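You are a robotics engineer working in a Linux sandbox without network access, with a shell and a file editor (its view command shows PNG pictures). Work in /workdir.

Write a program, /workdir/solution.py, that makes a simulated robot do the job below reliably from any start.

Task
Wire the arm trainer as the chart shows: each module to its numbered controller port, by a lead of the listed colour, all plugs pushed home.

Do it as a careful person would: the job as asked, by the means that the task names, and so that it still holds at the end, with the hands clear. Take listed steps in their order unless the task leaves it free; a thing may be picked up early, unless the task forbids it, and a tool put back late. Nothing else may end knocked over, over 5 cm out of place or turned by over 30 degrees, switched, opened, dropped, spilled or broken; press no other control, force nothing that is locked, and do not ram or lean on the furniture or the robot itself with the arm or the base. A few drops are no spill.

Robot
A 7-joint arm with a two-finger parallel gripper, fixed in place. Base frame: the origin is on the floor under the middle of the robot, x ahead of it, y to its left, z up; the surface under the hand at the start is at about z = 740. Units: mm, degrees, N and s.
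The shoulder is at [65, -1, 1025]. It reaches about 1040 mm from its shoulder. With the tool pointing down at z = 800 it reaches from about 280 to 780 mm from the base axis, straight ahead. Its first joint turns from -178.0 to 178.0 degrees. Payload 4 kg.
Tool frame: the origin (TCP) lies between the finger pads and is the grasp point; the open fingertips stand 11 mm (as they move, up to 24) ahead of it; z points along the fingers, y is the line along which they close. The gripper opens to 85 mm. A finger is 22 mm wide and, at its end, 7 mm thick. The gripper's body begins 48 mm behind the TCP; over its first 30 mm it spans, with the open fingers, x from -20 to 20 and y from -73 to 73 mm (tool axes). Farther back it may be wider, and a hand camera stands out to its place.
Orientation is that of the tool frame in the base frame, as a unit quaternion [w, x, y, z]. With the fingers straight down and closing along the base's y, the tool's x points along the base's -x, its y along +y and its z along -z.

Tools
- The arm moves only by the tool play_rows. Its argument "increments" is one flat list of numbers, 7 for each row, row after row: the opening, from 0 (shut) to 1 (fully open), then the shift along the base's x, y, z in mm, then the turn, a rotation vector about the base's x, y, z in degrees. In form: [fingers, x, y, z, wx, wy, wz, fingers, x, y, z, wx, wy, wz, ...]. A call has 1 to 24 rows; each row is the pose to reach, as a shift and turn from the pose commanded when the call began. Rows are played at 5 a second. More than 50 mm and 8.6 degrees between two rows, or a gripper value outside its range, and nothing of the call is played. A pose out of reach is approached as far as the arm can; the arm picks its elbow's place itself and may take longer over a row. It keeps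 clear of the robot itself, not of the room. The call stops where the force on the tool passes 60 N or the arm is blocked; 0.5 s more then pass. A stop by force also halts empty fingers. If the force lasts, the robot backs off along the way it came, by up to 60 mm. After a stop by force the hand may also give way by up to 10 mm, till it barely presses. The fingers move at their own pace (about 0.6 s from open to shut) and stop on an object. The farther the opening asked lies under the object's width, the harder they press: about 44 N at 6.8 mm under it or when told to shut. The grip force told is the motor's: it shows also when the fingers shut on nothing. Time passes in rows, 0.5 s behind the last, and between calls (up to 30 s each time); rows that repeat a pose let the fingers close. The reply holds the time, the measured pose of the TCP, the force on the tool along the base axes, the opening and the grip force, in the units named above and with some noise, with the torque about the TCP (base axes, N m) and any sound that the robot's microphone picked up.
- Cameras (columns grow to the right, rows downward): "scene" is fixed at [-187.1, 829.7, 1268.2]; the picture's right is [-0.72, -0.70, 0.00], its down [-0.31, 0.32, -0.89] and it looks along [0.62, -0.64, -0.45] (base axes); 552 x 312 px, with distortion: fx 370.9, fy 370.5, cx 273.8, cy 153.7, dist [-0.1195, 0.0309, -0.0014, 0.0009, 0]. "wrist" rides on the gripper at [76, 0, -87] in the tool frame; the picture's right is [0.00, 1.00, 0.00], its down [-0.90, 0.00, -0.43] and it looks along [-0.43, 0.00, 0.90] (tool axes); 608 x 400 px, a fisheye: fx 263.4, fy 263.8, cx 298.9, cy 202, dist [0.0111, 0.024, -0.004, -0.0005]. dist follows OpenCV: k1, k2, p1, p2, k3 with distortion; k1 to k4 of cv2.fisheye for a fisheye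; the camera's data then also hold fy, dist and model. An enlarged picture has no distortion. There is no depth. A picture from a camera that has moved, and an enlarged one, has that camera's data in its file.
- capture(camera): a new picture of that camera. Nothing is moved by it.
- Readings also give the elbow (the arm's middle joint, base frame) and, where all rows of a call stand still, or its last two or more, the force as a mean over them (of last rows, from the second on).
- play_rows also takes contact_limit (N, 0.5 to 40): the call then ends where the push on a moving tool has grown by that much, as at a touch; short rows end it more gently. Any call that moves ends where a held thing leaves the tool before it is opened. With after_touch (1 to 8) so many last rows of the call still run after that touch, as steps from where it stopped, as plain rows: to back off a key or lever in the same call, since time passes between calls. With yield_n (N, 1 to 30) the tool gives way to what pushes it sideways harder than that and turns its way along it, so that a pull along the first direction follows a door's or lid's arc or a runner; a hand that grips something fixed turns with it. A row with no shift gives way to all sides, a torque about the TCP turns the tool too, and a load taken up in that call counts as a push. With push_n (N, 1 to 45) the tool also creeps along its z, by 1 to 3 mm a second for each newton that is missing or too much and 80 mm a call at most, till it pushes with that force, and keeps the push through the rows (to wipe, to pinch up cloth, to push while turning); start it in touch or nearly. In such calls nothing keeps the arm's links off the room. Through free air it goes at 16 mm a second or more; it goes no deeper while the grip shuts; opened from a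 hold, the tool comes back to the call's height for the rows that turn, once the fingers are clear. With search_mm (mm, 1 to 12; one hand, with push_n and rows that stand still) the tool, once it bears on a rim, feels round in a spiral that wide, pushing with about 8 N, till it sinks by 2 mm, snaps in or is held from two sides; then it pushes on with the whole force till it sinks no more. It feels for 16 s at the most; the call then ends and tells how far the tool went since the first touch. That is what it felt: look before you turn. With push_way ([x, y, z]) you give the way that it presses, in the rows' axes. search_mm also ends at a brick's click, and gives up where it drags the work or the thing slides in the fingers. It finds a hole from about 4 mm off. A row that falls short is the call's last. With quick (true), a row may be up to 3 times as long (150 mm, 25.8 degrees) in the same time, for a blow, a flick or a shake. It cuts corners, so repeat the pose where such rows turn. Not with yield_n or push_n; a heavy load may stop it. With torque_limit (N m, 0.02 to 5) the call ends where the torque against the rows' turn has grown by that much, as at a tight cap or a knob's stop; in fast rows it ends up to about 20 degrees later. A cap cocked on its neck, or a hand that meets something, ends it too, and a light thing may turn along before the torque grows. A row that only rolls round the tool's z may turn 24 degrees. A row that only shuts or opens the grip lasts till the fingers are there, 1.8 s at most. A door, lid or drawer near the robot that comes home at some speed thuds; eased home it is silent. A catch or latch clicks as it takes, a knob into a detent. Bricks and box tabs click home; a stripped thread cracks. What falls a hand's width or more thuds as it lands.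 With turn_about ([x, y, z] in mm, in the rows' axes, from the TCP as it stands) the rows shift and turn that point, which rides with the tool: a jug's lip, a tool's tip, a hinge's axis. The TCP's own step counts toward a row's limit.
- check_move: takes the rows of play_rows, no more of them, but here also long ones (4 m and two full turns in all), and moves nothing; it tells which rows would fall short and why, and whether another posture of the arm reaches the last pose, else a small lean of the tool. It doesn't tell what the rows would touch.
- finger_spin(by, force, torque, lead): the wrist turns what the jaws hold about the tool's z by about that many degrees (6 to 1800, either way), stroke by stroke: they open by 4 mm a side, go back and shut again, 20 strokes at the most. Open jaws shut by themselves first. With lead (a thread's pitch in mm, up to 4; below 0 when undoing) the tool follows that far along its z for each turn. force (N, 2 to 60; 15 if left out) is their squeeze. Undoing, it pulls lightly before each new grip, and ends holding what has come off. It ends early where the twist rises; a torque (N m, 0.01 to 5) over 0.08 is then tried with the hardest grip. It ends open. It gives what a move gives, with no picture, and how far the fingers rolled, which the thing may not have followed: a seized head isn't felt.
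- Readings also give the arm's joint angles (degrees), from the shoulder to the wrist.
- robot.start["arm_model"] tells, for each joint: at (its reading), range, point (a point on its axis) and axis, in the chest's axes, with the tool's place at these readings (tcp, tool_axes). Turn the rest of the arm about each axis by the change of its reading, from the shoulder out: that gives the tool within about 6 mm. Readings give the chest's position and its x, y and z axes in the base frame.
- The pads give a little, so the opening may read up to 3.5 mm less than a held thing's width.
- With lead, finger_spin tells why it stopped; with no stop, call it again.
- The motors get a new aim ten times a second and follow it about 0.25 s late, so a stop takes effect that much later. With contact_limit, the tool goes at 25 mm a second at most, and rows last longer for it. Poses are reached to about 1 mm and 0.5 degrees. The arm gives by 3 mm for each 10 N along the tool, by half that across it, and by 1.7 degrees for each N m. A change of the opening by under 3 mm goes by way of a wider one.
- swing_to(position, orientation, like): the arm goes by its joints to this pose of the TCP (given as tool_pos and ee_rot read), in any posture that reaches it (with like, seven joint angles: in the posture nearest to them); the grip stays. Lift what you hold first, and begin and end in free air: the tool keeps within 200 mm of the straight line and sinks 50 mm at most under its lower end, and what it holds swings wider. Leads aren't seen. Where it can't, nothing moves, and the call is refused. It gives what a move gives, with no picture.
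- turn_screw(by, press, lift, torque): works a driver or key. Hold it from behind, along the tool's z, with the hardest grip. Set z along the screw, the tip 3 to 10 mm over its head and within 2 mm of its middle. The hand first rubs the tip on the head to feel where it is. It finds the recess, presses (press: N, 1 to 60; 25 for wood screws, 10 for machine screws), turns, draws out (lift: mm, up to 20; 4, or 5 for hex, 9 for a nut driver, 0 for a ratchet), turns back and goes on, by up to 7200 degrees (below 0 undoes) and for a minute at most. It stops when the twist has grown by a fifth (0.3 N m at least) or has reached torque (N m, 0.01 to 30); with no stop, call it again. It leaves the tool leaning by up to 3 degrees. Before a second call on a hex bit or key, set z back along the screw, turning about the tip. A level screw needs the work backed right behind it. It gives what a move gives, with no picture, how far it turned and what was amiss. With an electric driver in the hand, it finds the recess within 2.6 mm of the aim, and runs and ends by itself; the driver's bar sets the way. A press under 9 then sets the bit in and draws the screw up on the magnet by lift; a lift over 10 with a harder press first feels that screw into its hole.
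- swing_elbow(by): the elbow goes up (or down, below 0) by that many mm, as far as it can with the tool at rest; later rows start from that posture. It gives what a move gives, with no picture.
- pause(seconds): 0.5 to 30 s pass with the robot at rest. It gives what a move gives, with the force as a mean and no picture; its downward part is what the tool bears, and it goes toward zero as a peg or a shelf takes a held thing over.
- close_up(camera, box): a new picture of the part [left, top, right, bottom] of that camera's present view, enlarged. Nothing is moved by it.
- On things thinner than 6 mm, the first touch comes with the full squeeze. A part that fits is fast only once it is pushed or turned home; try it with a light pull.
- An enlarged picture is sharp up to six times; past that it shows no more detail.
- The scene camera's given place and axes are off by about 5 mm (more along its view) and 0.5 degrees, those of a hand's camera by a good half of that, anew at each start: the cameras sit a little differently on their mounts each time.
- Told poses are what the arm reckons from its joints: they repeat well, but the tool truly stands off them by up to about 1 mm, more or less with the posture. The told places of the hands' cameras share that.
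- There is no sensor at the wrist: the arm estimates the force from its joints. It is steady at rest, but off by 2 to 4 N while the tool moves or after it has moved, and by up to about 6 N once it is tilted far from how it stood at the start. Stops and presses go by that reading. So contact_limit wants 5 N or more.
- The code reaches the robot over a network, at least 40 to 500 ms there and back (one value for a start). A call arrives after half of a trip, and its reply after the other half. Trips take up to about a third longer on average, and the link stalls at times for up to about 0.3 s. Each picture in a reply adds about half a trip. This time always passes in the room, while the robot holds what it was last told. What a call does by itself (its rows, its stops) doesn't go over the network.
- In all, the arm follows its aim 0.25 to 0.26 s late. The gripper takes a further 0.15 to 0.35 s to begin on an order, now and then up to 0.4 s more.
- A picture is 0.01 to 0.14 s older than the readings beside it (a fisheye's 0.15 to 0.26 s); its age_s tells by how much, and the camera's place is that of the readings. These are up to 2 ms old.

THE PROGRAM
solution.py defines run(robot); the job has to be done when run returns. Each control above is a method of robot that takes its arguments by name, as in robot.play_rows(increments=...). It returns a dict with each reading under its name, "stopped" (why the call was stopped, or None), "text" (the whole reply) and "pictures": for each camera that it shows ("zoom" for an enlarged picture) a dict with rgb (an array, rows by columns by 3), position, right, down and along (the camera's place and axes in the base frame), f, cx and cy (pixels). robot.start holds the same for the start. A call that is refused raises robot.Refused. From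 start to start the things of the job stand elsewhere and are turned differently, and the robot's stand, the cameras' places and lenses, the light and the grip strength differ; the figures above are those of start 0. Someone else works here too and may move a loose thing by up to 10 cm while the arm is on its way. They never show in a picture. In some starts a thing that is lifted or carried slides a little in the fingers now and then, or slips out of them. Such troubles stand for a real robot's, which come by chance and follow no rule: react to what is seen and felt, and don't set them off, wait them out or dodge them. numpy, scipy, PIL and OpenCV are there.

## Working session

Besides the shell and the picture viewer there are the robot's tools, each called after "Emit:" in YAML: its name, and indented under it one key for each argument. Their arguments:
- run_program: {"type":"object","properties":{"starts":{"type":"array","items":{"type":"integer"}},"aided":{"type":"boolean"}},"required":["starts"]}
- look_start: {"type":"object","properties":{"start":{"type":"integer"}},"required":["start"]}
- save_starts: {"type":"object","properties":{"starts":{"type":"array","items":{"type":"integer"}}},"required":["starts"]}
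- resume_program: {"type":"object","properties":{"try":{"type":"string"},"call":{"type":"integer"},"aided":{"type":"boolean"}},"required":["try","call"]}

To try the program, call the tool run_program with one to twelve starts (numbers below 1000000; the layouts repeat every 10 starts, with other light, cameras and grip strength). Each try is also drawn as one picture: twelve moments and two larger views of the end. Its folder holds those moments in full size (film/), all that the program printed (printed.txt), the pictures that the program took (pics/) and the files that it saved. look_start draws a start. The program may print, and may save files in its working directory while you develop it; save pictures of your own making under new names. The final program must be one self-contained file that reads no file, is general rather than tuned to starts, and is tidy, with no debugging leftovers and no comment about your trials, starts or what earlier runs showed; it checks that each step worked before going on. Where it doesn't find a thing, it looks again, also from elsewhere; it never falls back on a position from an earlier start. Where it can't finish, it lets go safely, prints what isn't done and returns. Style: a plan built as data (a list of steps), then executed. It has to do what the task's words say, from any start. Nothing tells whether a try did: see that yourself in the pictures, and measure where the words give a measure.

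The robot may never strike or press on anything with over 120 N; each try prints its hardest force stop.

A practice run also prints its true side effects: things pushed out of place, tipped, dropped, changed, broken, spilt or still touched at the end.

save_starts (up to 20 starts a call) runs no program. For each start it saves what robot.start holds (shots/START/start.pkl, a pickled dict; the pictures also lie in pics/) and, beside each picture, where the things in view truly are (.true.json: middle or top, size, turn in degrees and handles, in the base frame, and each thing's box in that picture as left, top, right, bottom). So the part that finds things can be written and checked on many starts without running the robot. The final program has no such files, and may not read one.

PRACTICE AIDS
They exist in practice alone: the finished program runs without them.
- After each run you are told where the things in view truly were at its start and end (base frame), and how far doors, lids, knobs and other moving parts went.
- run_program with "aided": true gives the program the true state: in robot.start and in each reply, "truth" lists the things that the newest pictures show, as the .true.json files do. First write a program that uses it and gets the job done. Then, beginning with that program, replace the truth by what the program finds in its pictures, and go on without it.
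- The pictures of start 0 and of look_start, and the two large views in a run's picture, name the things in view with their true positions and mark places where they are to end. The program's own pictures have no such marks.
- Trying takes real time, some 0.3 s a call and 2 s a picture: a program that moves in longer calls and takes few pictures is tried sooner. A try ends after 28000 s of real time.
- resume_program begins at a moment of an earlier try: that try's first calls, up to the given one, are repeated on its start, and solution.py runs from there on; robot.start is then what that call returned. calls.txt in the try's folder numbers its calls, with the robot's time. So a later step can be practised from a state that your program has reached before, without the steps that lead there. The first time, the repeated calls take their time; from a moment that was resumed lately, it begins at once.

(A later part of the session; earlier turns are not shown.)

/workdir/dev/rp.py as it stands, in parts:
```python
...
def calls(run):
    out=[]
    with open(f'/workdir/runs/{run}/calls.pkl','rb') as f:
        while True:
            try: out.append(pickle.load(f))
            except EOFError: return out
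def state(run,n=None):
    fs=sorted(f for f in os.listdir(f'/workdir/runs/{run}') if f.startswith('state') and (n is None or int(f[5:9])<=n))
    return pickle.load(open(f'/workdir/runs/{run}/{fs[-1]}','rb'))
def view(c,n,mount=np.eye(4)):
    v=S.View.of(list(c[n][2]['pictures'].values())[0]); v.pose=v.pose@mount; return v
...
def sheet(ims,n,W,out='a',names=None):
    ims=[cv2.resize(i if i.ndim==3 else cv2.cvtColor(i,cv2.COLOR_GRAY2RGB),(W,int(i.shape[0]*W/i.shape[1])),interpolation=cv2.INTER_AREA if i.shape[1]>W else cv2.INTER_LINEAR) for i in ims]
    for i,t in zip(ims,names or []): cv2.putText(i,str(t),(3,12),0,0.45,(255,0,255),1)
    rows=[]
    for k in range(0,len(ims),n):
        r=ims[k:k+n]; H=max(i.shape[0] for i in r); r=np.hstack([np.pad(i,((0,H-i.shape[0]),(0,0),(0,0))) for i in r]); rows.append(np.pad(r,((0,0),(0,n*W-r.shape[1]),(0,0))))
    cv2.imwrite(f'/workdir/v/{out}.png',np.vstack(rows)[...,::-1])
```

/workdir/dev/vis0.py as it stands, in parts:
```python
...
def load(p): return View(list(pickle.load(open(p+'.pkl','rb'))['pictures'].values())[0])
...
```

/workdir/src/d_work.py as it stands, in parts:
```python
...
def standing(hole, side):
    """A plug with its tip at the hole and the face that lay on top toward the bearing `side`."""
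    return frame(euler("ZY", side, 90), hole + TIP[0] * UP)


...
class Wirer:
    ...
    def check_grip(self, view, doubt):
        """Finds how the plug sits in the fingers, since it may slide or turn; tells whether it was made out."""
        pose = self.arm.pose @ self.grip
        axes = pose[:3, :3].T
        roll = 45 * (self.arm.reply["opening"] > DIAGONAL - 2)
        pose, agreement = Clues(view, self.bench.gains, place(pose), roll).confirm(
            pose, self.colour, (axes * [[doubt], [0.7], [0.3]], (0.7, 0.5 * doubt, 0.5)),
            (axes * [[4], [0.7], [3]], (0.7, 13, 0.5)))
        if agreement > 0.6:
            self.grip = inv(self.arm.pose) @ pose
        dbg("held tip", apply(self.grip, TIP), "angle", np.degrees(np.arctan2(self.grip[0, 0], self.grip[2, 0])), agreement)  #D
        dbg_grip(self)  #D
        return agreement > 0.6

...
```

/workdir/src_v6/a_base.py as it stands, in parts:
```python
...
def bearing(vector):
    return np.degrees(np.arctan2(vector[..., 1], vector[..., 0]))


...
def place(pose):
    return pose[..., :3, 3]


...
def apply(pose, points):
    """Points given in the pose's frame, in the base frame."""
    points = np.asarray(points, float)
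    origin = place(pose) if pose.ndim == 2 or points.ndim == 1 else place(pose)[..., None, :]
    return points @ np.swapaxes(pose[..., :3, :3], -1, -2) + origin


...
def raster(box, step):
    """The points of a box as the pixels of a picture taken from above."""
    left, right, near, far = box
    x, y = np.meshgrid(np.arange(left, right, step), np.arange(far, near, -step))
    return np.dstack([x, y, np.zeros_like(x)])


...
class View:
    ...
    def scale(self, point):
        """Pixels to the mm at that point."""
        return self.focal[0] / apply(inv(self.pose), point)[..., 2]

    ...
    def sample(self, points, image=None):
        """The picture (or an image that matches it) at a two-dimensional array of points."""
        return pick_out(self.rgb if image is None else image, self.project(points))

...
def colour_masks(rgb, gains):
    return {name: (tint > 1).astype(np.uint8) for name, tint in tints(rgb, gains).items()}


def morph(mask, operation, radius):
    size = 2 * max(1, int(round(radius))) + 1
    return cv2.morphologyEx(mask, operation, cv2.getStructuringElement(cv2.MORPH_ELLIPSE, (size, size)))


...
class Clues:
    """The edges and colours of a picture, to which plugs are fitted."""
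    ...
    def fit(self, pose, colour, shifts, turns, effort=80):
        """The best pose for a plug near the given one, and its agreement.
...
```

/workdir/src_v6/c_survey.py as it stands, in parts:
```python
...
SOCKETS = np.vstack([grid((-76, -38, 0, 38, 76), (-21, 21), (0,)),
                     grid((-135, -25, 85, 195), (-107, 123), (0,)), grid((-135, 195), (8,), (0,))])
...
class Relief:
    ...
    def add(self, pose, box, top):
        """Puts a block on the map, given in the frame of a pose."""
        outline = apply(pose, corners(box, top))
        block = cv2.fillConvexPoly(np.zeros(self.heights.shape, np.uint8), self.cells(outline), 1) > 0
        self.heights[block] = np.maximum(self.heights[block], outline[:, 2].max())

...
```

```bash
cd /workdir; for r in 50 51 54 58 59; do echo $r; grep 'EXP\|TROUBLE\|held tip' runs/021_start$r/log.txt | sed 's/EXP //; s/held tip/HT/; s/ grip .*//' | cut -c1-90; done
```

```text
50
[22] HT [12.77, -0.04, 48.67] angle 34.85 1.09
[31] HT [14.15, 0.4, 48.82] angle 36.55 1.08
[35] touch (796.0, 1) depth 9.70 F [-0.9, 0.9, 7.7]
[37] push23True (790.0, 2) depth 15.45 F [-3.0, -1.9, 17.2]
[39] push29True (790.0, 2) depth 15.47 F [-4.9, -4.1, 25.2]
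[41] relaxed (790.0, 1) depth 15.44 F [-1.8, 1.2, 8.7]
[43] open (790.0, 1) depth - F [1.6, 1.1, 2.3]
[45] back (790.0, 1) depth - F [-0.3, 1.8, 1.4]
[47] risen (790.0, 1) depth - F [1.4, 1.8, -0.4]
[54] HT [14.44, 0.87, 48.32] angle 36.42 1.07
[56] HT [14.71, 0.82, 48.38] angle 36.63 0.97
[59] touch (796.0, 1) depth 9.07 F [-0.9, 1.4, 5.8]
[61] push23True (790.0, 1) depth 15.68 F [-3.8, -0.5, 15.6]
[63] push29True (790.0, 1) depth 15.64 F [-4.8, -2.6, 23.1]
[65] relaxed (790.0, 1) depth 15.70 F [-1.4, 1.6, 5.7]
[67] open (790.0, 1) depth - F [-0.4, 1.3, 1.2]
[69] back (790.0, 1) depth - F [0.0, 1.8, -0.1]
[71] risen (790.0, 1) depth - F [1.6, 1.7, -1.5]
[78] HT [15.39, 0.83, 48.34] angle 36.95 1.06
[80] HT [15.39, 0.95, 48.15] angle 37.19 0.98
[83] touch (796.0, 1) depth 8.84 F [-2.5, 1.2, 5.0]
[85] push23True (790.0, 1) depth 15.24 F [-4.3, -2.9, 16.5]
[87] push29True (790.0, 1) depth 15.20 F [-5.0, -5.8, 24.7]
[89] relaxed (790.0, 1) depth 15.27 F [-1.1, -0.9, 5.1]
[91] open (790.0, 1) depth - F [1.0, -0.5, 0.4]
[93] back (790.0, 1) depth - F [-0.1, 1.6, 1.1]
[95] risen (790.0, 1) depth - F [0.1, 3.5, 0.8]
51
[22] HT [13.98, 0.15, 46.11] angle 39.83 1.02
[31] HT [14.93, 0.05, 46.36] angle 40.33 0.99
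[34] touch (796.0, 0) depth 8.30 F [-2.2, 0.8, 3.8]
[36] push23True (790.0, 1) depth 14.50 F [-4.1, -2.3, 16.3]
[38] push29True (790.0, 1) depth 14.47 F [-6.5, -5.0, 23.6]
[40] relaxed (790.0, 0) depth 14.50 F [-2.5, -0.1, 5.8]
[42] open (790.0, 0) depth - F [-0.5, -0.9, -0.1]
[44] back (790.0, 0) depth - F [0.2, -0.5, -1.2]
[46] risen (790.0, 0) depth - F [-0.5, 0.7, -0.8]
[53] HT [15.52, 0.06, 46.95] angle 40.23 1.09
[55] HT [15.28, 0.17, 46.74] angle 40.31 1.06
[58] touch (796.0, 1) depth 8.34 F [-1.3, -1.9, 4.4]
[60] push23True (790.0, 1) depth 14.52 F [-3.9, -5.3, 15.5]
[62] push29True (790.0, 1) depth 14.57 F [-4.3, -6.9, 24.4]
[64] relaxed (790.0, 0) depth 14.53 F [-1.1, -1.7, 5.9]
[66] open (790.0, 0) depth - F [-0.5, -0.4, 0.1]
[68] back (790.0, 0) depth - F [-0.2, -0.6, -0.4]
[70] risen (790.0, 0) depth - F [0.5, 0.1, -0.4]
[77] HT [16.1, 0.08, 46.55] angle 39.87 1.04
[79] HT [16.07, 0.54, 46.49] angle 39.99 1.04
[82] touch (796.0, 0) depth 9.11 F [-0.5, 0.0, 0.4]
[84] push23True (790.0, 0) depth 14.55 F [-4.1, -3.7, 10.5]
[86] push29True (790.0, 1) depth 14.58 F [-5.9, -5.6, 18.7]
[88] relaxed (790.0, 0) depth 14.54 F [-3.3, -0.7, 0.2]
[90] open (790.0, 0) depth - F [-2.4, -1.0, -1.5]
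[92] back (790.0, 0) depth - F [-0.6, -1.4, -0.5]
[94] risen (790.0, 0) depth - F [0.1, -0.7, 0.4]
54
[22] HT [11.46, -0.33, 46.68] angle 34.57 1.05
[31] HT [12.32, -0.34, 48.6] angle 37.78 1.02
[34] touch (796.0, 3) depth 9.16 F [-1.0, -1.8, 2.9]
[36] push23True (790.0, 3) depth 15.46 F [-2.7, -2.6, 11.9]
[38] push29True (790.0, 3) depth 15.55 F [-4.7, -4.5, 20.4]
[40] relaxed (790.0, 3) depth 15.54 F [-2.0, -0.8, 2.5]
[42] open (790.0, 1) depth - F [1.4, 0.0, -0.9]
[44] back (790.0, 1) depth - F [0.4, -1.6, -2.5]
[46] risen (790.0, 1) depth - F [1.4, -1.3, -3.1]
[53] HT [13.15, 0.04, 47.37] angle 38.68 1.07
[55] HT [13.2, 0.42, 47.27] angle 38.85 1.04
[58] touch (796.0, 2) depth 8.85 F [-0.5, -1.4, 4.0]
[60] push23True (790.0, 2) depth 14.99 F [-1.1, -0.3, 14.9]
[62] push29True (790.0, 2) depth 15.04 F [-3.2, -4.3, 23.9]
[64] relaxed (790.0, 2) depth 15.01 F [0.7, -0.2, 3.9]
[66] open (790.0, 1) depth - F [2.3, -1.5, -2.7]
[68] back (790.0, 1) depth - F [0.9, -0.6, -1.3]
[75] risen (790.0, 1) depth - F [0.1, -1.7, -2.5]
[84] HT [13.06, -0.24, 47.77] angle 38.87 1.08
[86] HT [13.11, -0.18, 47.68] angle 39.16 1.08
[89] touch (796.0, 1) depth 9.08 F [-1.9, -0.6, 3.8]
[91] push23True (790.0, 1) depth 14.70 F [-5.2, -3.4, 14.1]
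[93] push29True (790.0, 2) depth 14.71 F [-5.9, -5.0, 22.3]
[95] relaxed (790.0, 1) depth 14.70 F [-1.4, -0.1, 5.4]
[97] open (790.0, 1) depth - F [0.6, -1.1, -1.8]
[99] back (790.0, 1) depth - F [0.4, -1.1, -3.3]
[101] risen (790.0, 1) depth - F [-0.2, -0.5, -1.2]
58
[22] HT [10.84, 1.56, 46.21] angle 35.45 1.01
[30] HT [11.32, 1.3, 46.59] angle 35.66 0.91
[33] touch (796.0, 0) depth 8.75 F [0.3, 2.1, 0.6]
[35] push23True (790.0, 0) depth 14.39 F [-5.8, 0.3, 11.7]
[37] push29True (790.0, 0) depth 14.47 F [-5.7, -0.8, 20.2]
[39] relaxed (790.0, 0) depth 14.43 F [-1.0, 3.4, -2.1]
[41] open (790.0, 0) depth - F [-1.7, 1.0, -1.3]
[43] back (790.0, 0) depth - F [-0.9, 0.7, -3.1]
[45] risen (790.0, 0) depth - F [-0.7, -0.5, -2.1]
[52] HT [11.96, 1.29, 46.07] angle 35.39 1.02
[54] HT [14.3, 1.22, 46.97] angle 39.70 1.03
[57] touch (796.0, 2) depth 8.84 F [-4.9, 1.5, 3.6]
[59] push23True (790.0, 3) depth 14.79 F [-6.7, -0.3, 17.6]
[61] push29True (790.0, 3) depth 14.79 F [-8.3, -2.5, 25.7]
[63] relaxed (790.0, 2) depth 14.82 F [-4.3, 2.4, 5.6]
[65] open (790.0, 1) depth - F [-1.1, 1.0, -1.5]
[67] back (790.0, 1) depth - F [-2.1, 2.1, -2.5]
[69] risen (790.0, 1) depth - F [-2.1, 1.1, -1.8]
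[76] HT [13.82, 1.21, 46.91] angle 39.59 1.04
[78] HT [13.59, 1.22, 46.47] angle 39.82 1.02
[81] touch (796.0, 1) depth 7.79 F [-2.3, 0.3, 1.4]
[83] push23True (790.0, 2) depth 14.08 F [-4.7, -1.3, 11.9]
[85] push29True (790.0, 2) depth 14.05 F [-6.9, -3.2, 21.7]
[87] relaxed (790.0, 1) depth 14.11 F [-0.3, 2.6, -2.2]
[89] open (790.0, 1) depth - F [-1.8, -0.1, -0.7]
[91] back (790.0, 1) depth - F [-2.3, 3.2, -2.7]
[93] risen (790.0, 1) depth - F [-2.5, -1.1, -3.0]
59
[22] HT [10.75, 1.44, 46.87] angle 35.17 1.09
[31] HT [12.92, 1.43, 47.54] angle 41.14 1.00
[34] touch (798.0, 5) depth 7.04 F [1.3, 0.2, -1.0]
[36] push23False (795.0, 6) depth 10.53 F [-1.8, -3.7, 15.0]
[38] push29True (790.0, 6) depth 14.84 F [-2.6, -3.7, 19.3]
[40] relaxed (790.0, 5) depth 14.84 F [1.2, 1.3, -1.6]
[42] open (791.0, 1) depth - F [1.6, -0.2, -1.4]
[44] back (791.0, 1) depth - F [0.2, 0.7, -2.4]
[46] risen (791.0, 1) depth - F [2.0, -1.1, -2.8]
[53] HT [13.1, 1.3, 47.44] angle 41.56 1.10
[55] HT [15.37, 1.13, 45.79] angle 47.58 1.13
[58] touch (797.0, 5) depth 8.49 F [3.7, -2.8, 3.5]
[60] push23True (791.0, 6) depth 14.72 F [2.2, -5.1, 15.8]
[62] push29True (790.0, 6) depth 15.02 F [1.5, -5.3, 22.1]
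[64] relaxed (790.0, 5) depth 15.07 F [3.0, -1.7, 4.1]
[66] open (790.0, 1) depth - F [3.2, -0.7, -1.6]
[68] back (790.0, 1) depth - F [0.0, 0.3, -1.9]
[70] risen (790.0, 1) depth - F [1.1, -0.1, -2.6]
[77] HT [13.68, 1.37, 45.57] angle 47.80 1.12
[79] HT [13.83, 1.4, 45.52] angle 47.92 1.05
```

```bash
cd /workdir/dev; python - <<'E'
from rp import *
import re
ims=[];names=[]
for r,n in (('51',400),('59',333),('58',336),('50',330),('55',327)):
    c=calls('020_start'+r); ims.append(view(c,n).rgb); names.append(r)
    m=[k for k in range(n,n+120) if c[k][0]=='close_up' and c[k+1][0]=='close_up' and c[k+2][0]=='close_up'][0]
    st=state('020_start'+r,m+2); v=view(c,m+2,st['mount']); p=S.apply(st['deck'],S.SOCKETS[11]+S.raster((-45,45,-40,50),0.3)+10*S.UP)
    ims.append(v.sample(p)); names.append(r+' top')
sheet(ims[0::2]+ims[1::2],5,320,'a',names[0::2]+names[1::2])
E
```

```text
(no output)
```

View /workdir/v/a.png

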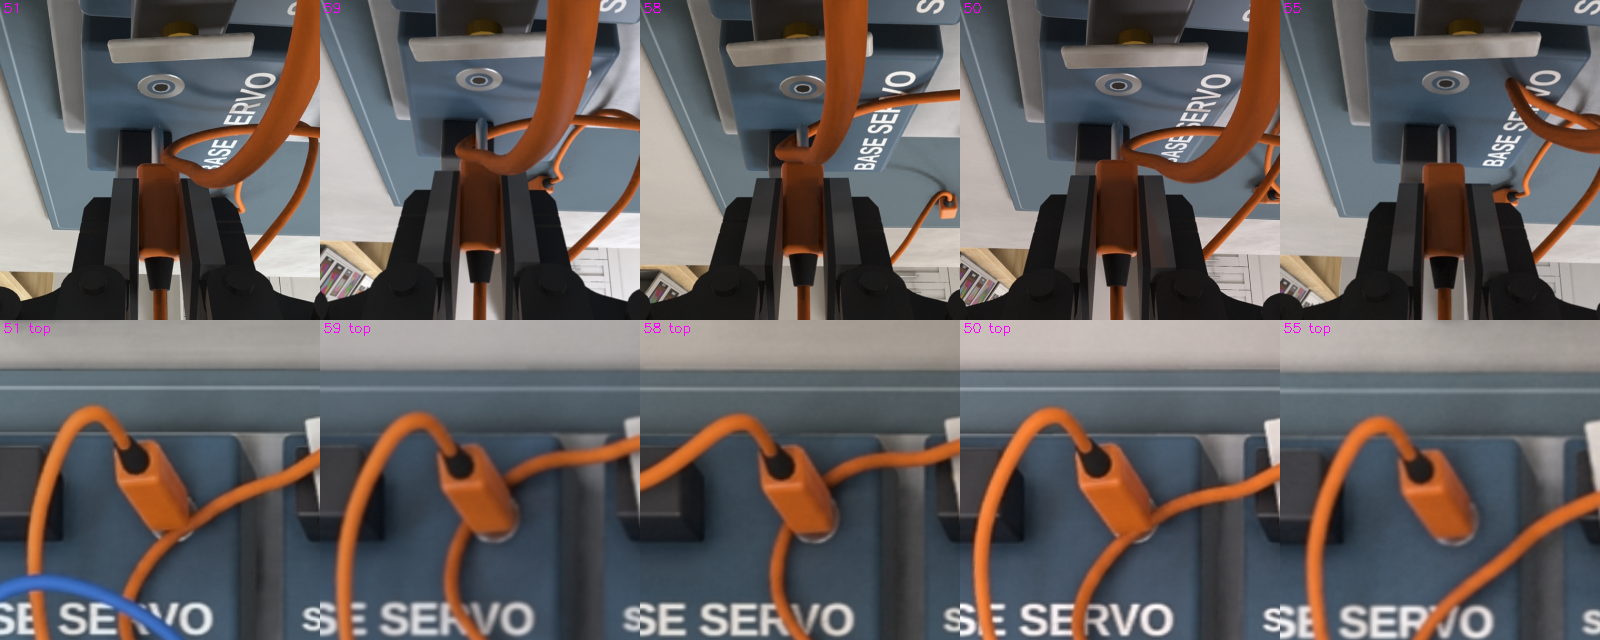

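```bash
cd /workdir/dev; python - <<'E'
import re,glob,numpy as np
rows=[]
for f in sorted(glob.glob('/workdir/runs/020_start*/log.txt')):
    for l in open(f):
        m=re.match(r'\[(\d+)\] insert (\d+) ',l)
        if m: cur=m[2]
        if '] depth' in l: d0=float(l.split()[2]); ps=[]
        if '] push' in l: k=l.split(); ps.append((k[2][0],float(k[3])))
        if '] relaxed' in l and len(ps)==2 and ps[1][0]=='T': rows.append((f[23:25],l.split()[0],cur,d0,ps[0][0],ps[0][1],ps[1][1]-ps[0][1],ps[1][1]-float(l.split()[2]),float(l.split()[2])))
a=np.array([r[6:] for r in rows]); print(len(a)); print(np.percentile(a,[1,10,50,90,95],axis=0).round(2))
for r in rows:
    if r[6]>0.15 or r[7]>0.12 or r[8]<13.6: print(*[f'{x:.2f}' if isinstance(x,float) else x for x in r])
from rp import *
ims=[];names=[]
for r,n in (('51',400),('59',333),('58',336),('50',330),('55',327),('53',344)):
    c=calls('020_start'+r); m=max(k for k in [int(f[-8:-4]) for f in glob.glob(f'/workdir/runs/020_start{r}/state*')] if k<n)
    st=state('020_start'+r,m); v=view(c,m,st['mount']); p=S.apply(st['deck'],S.raster((-190,30,-10,190),0.6)+10*S.UP)
    ims.append(v.sample(p)); names.append(r)
sheet(ims,3,367,'a',names)
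E
```

```text
201
[[-0.06 -0.19 13.47]
 [ 0.   -0.05 13.96]
 [ 0.09  0.05 14.53]
 [ 0.44  0.14 15.25]
 [ 1.22  0.22 15.56]]
50 [264] 10 8.94 T 15.06 0.10 0.16 15.00
50 [501] 17 8.98 T 15.16 0.16 0.01 15.31
50 [537] 7 8.25 F 13.80 1.35 -0.10 15.25
50 [584] 19 7.56 T 14.62 0.17 0.14 14.65
50 [636] 6 8.19 F 11.73 3.60 0.08 15.25
51 [288] 2 4.53 T 13.70 0.20 -0.04 13.94
51 [335] 10 8.25 T 14.15 0.08 0.12 14.11
51 [405] 11 8.28 T 12.90 1.22 0.28 13.84
51 [679] 7 7.81 T 14.26 0.20 0.23 14.23
51 [725] 19 8.87 T 14.61 0.03 0.12 14.52
52 [43] 12 8.72 T 14.69 0.30 -0.08 15.07
52 [93] 0 8.12 T 14.55 0.25 0.06 14.74
52 [215] 2 8.56 T 14.70 0.13 0.14 14.69
52 [262] 10 8.64 T 14.65 0.97 0.00 15.62
52 [473] 8 8.51 T 14.71 0.28 -0.19 15.18
52 [543] 17 7.60 F 10.77 3.87 -0.03 14.67
53 [106] 0 8.39 T 14.60 0.27 0.03 14.84
53 [129] 14 6.88 T 14.77 0.18 0.24 14.71
53 [180] 13 8.37 F 11.19 3.78 0.01 14.96
53 [230] 2 8.63 T 15.12 3.45 0.05 18.52
53 [278] 10 8.23 T 14.32 0.96 0.11 15.17
53 [349] 11 8.49 T 14.10 0.19 0.18 14.11
53 [371] 5 7.76 T 14.81 0.22 0.06 14.97
53 [470] 8 8.57 T 14.82 0.21 -0.06 15.09
53 [507] 16 7.04 T 15.17 0.34 0.13 15.38
53 [635] 17 8.10 F 10.86 4.06 0.04 14.88
53 [691] 7 8.17 T 14.45 0.28 0.04 14.69
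53 [740] 19 9.10 T 15.48 0.28 0.02 15.74
53 [775] 6 7.45 T 14.87 0.16 0.13 14.90
54 [43] 12 8.76 T 14.32 1.00 -0.06 15.38
54 [72] 12 8.40 T 14.09 1.05 0.07 15.07
54 [249] 18 8.37 T 14.12 0.10 0.26 13.96
54 [273] 2 8.80 T 14.89 0.15 0.15 14.89
54 [349] 10 6.31 T 14.87 0.18 0.01 15.04
54 [523] 8 8.51 T 14.03 0.10 0.12 14.01
54 [631] 7 7.82 T 14.66 0.20 0.00 14.86
54 [763] 7 9.16 F 13.74 0.97 0.09 14.62
54 [844] 6 8.69 T 14.11 0.19 0.42 13.88
55 [43] 12 6.14 T 15.21 0.23 -0.05 15.49
55 [166] 13 4.55 T 14.05 0.18 0.09 14.14
55 [217] 2 8.68 T 14.26 0.10 0.13 14.23
55 [285] 10 8.83 T 14.60 1.14 0.18 15.56
55 [404] 9 8.25 T 14.08 0.12 0.16 14.04
56 [470] 8 6.35 T 14.01 0.10 0.29 13.82
56 [507] 16 8.58 T 14.53 0.07 0.15 14.45
56 [555] 17 8.05 T 14.24 0.07 0.12 14.19
57 [44] 12 8.36 T 14.32 0.63 0.09 14.86
57 [119] 0 8.27 T 13.82 1.33 0.03 15.12
57 [193] 13 7.96 T 14.35 0.17 0.08 14.44
57 [253] 2 9.12 T 15.16 0.16 0.52 14.80
57 [300] 10 8.33 T 14.20 5.88 0.05 20.03
57 [457] 9 8.63 T 14.75 0.20 0.14 14.81
57 [504] 16 7.77 T 13.88 0.27 -0.14 14.29
57 [527] 8 7.30 T 13.54 0.06 0.13 13.47
57 [573] 17 8.51 T 15.08 0.39 0.09 15.38
57 [596] 7 6.31 T 12.84 1.46 0.08 14.22
57 [644] 19 8.41 T 14.68 0.08 0.13 14.63
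57 [702] 6 8.39 T 14.38 0.18 -0.08 14.64
58 [43] 12 8.22 T 13.62 0.15 0.02 13.75
58 [66] 4 8.13 T 13.33 0.15 -0.25 13.73
58 [166] 13 8.29 T 14.47 0.17 -0.10 14.74
58 [267] 10 8.87 T 14.68 0.39 0.11 14.96
58 [292] 3 8.22 T 14.01 0.27 0.22 14.06
58 [346] 11 8.47 T 14.23 -0.03 0.15 14.05
58 [378] 5 8.45 F 12.61 0.36 0.23 12.74
58 [448] 5 7.68 T 13.93 1.59 0.01 15.51
58 [477] 15 7.21 T 13.47 0.03 0.06 13.44
58 [500] 9 8.36 T 14.30 0.17 0.04 14.43
58 [551] 8 8.22 T 13.86 0.18 -0.02 14.06
58 [621] 17 8.17 T 13.90 0.22 0.32 13.80
59 [66] 4 8.78 T 14.42 0.04 0.12 14.34
59 [338] 11 8.66 T 13.68 0.81 0.35 14.14
59 [389] 15 8.27 T 14.33 0.16 0.08 14.41
59 [440] 8 9.10 T 15.23 0.44 0.10 15.57
59 [633] 19 8.78 T 15.62 0.09 0.14 15.57
59 [658] 6 9.08 T 15.31 0.47 0.13 15.65
```

View /workdir/v/a.png

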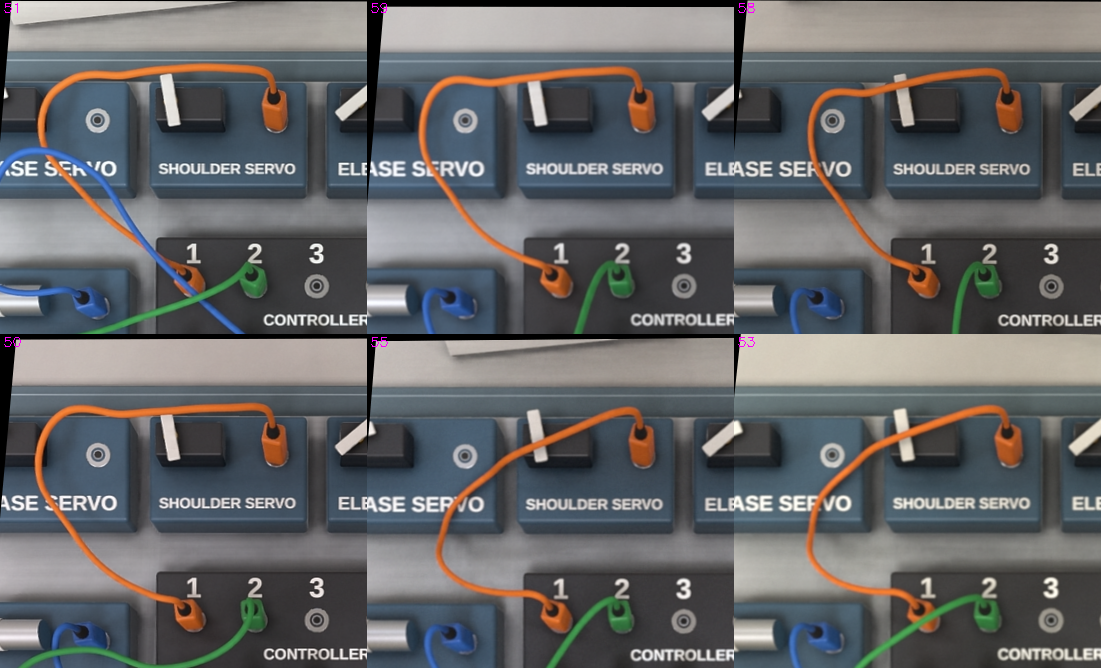

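```bash
cd /workdir/dev; for s in 13 4 14 15 2 7; do echo -n "sock $s: "; for r in 50 51 52 53 54 55 56 57 58 59; do grep -h "insert $s " ../runs/020_start$r/log.txt | tail -1 | awk '{printf "%d(%d) ", $8, $10}'; done; echo; done; python - <<'E'
from rp import *
import re,glob
ims=[];names=[]
for r,n in (('50',537),('54',763),('57',596),('51',679)):
    c=calls('020_start'+r); k=max(k for k in range(n) if c[k][0]=='close_up'); ims.append(view(c,k).rgb); names.append(r)
    m=min(k for k in [int(f[-8:-4]) for f in glob.glob(f'/workdir/runs/020_start{r}/state*')] if k>n)
    st=state('020_start'+r,m); v=view(c,m,st['mount']); p=S.apply(st['deck'],S.SOCKETS[7]+S.raster((-45,45,-40,50),0.3)+10*S.UP)
    ims.append(v.sample(p)); names.append(r+' top')
sheet(ims[0::2]+ims[1::2],4,300,'a',names[0::2]+names[1::2])
E
```

```text
sock 13: -13(2) -15(2) -17(10) -25(5) 164(3) -15(6) 164(13) -35(7) -16(5) -16(3) 
sock 4: 146(0) 144(0) 142(0) 134(0) 134(0) 144(0) 134(1) 134(1) 143(0) 143(0) 
sock 14: -3(1) -5(2) -7(3) -25(5) -5(9) -15(3) -25(9) -15(7) -6(3) -6(4) 
sock 15: 166(7) 164(13) 172(2) 164(15) 174(1) 164(2) 174(4) -85(2) 163(10) 163(8) 
sock 2: -3(5) -75(1) -77(0) 4(3) -75(0) -5(4) -75(0) -75(0) 3(4) 3(3) 
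sock 7: -3(13) -85(62) -179(60) -23(8) -35(8) -95(39) -155(33) -176(57) -176(51) 
```

View /workdir/v/a.png

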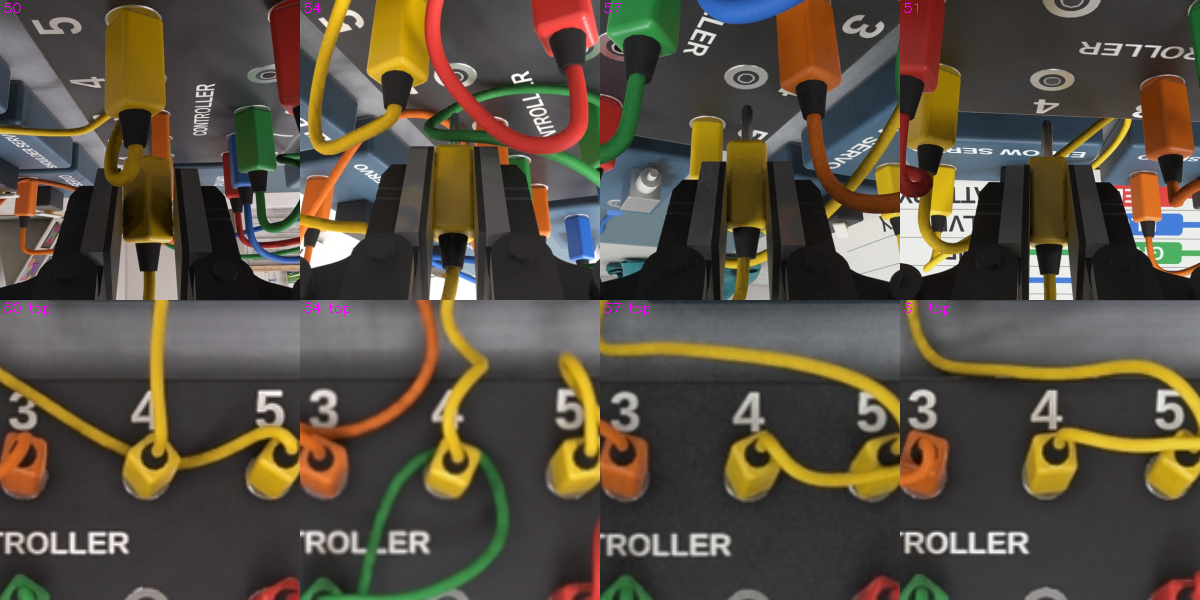

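```bash
cd /workdir/dev; cat > back.py <<'E'
from rp import *
import glob,time,re
ims=[];names=[]
for run in sorted(glob.glob('/workdir/runs/021_*')):
    c=calls(run.split('/')[-1]); out=[]
    rings=[(int(l[1:l.index(']')]),eval(l.split('ray')[1])) for l in open(run+'/log.txt') if '] ring' in l]
    for tag in ('open','back'):
      for f in sorted(glob.glob(run+f'/exp*_{tag}.pkl')):
        n=int(f.split('exp')[-1][:4]); grip,pose,hole,gains,mount=pickle.load(open(f,'rb'))
        while c[n][1].get('camera')!='wrist': n-=1
        v=view(c,n,mount); side=S.bearing(-pose[:3,2]); p=S.standing(hole-S.PIN*S.UP,side); t=time.time()
        q,a=S.Clues(v,gains,S.place(p)).fit(p,'orange',np.diag([0.7,0.7,2]),(5,1,1),effort=30)
        ray=[r for k,r in rings if k<n][-1]
        out.append(f'{tag[0]} {q[2,3]-p[2,3]:.1f}({q[2,3]-p[2,3]-ray[2]:.1f})/{a:.2f}')
        if tag=='back' and len(ims)<5 and not any(run[-2:]==x for x in names): ims.append(v.rgb); names.append(run[-2:])
    print(run[-2:],*out,time.time()-t)
sheet(ims,5,300,'a',names)
E
python back.py
cat > column.py <<'E'
from rp import *
import glob,re,sys
for run in sorted(glob.glob('/workdir/runs/020_*')):
    r=run.split('/')[-1]; c=calls(r); sts=sorted(int(f[-8:-4]) for f in glob.glob(run+'/state*')); out=[]; seen=set()
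    for l in open(run+'/log.txt'):
        m=re.search(r'STEP row \d+ of the chart \((\w+)',l)
        if m: colour=m[1]
        m=re.match(r'\[(\d+)\] insert (\d+) ',l)
        if not m: continue
        n,s=int(m[1]),int(m[2]); k=max(x for x in sts if x<n)
        if (k,s) in seen: continue
        seen.add((k,s)); st=state(r,k); u=S.SOCKETS[s][0]; v=view(c,k-2+(0 if u<-170 else 1 if u>170 else 2),st['mount'])
        mask=sum(S.morph(x,cv2.MORPH_OPEN,1) for x in S.colour_masks(v.rgb,st['gains']).values())>0
        gaps=cv2.distanceTransform((~mask).astype(np.uint8),cv2.DIST_L2,5)/v.scale(S.place(st['deck']))
        col=S.apply(st['deck'],S.SOCKETS[s]+np.outer(np.arange(0,51,5),S.UP)); g=v.sample(col[None],gaps)[0]
        if g.min()<12: out.append(f'{s}:{g.min():.0f}@{5*g.argmin()}')
    print(r[-2:],*out)
E
python column.py
```

```text
50 o -1.2(-1.1)/0.81 o -1.3(-1.1)/0.79 o -1.1(-0.8)/0.79 b -1.0(-1.0)/1.10 b -1.1(-0.9)/1.07 b -1.1(-0.8)/1.11 0.20764374732971191
51 o -0.4(-1.0)/0.70 o -0.3(-0.8)/0.68 o -0.3(-0.8)/0.77 b -0.2(-0.8)/1.01 b -0.4(-1.0)/0.98 b -0.3(-0.8)/0.98 0.20880651473999023
54 o -0.7(-0.2)/0.68 o -0.4(-0.4)/0.67 o -0.7(-0.7)/0.70 b -1.2(-0.7)/0.98 b -0.9(-0.9)/1.01 b -0.7(-0.7)/1.02 0.19883060455322266
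58 o 0.0(-0.5)/0.95 o -0.4(-0.9)/0.65 o -0.2(-0.9)/0.67 b -0.1(-0.7)/0.98 b -0.4(-0.9)/0.93 b -0.4(-1.0)/1.05 0.20329499244689941
59 o -1.6(-1.5)/0.58 o -1.3(-1.1)/0.56 b -0.3(-0.2)/1.00 b -0.4(-0.3)/0.81 0.20996975898742676
50 10:0@0 11:0@45 7:8@50
51 12:0@25 12:0@20 11:0@45 19:0@0
52 14:0@45 5:0@0
53 4:1@50 10:0@0 5:0@45 17:0@5 19:8@50
54 12:0@25 5:0@40 7:0@25 17:0@0 7:0@25 6:3@50
55 4:5@0 14:0@20 10:0@20 7:0@50
56 4:1@50 2:8@0 11:0@0 5:0@45 7:12@50 19:11@50
57 11:7@0 5:0@15
58 14:0@0 10:0@5 11:0@20
59 10:0@0 11:0@40 19:8@0
```

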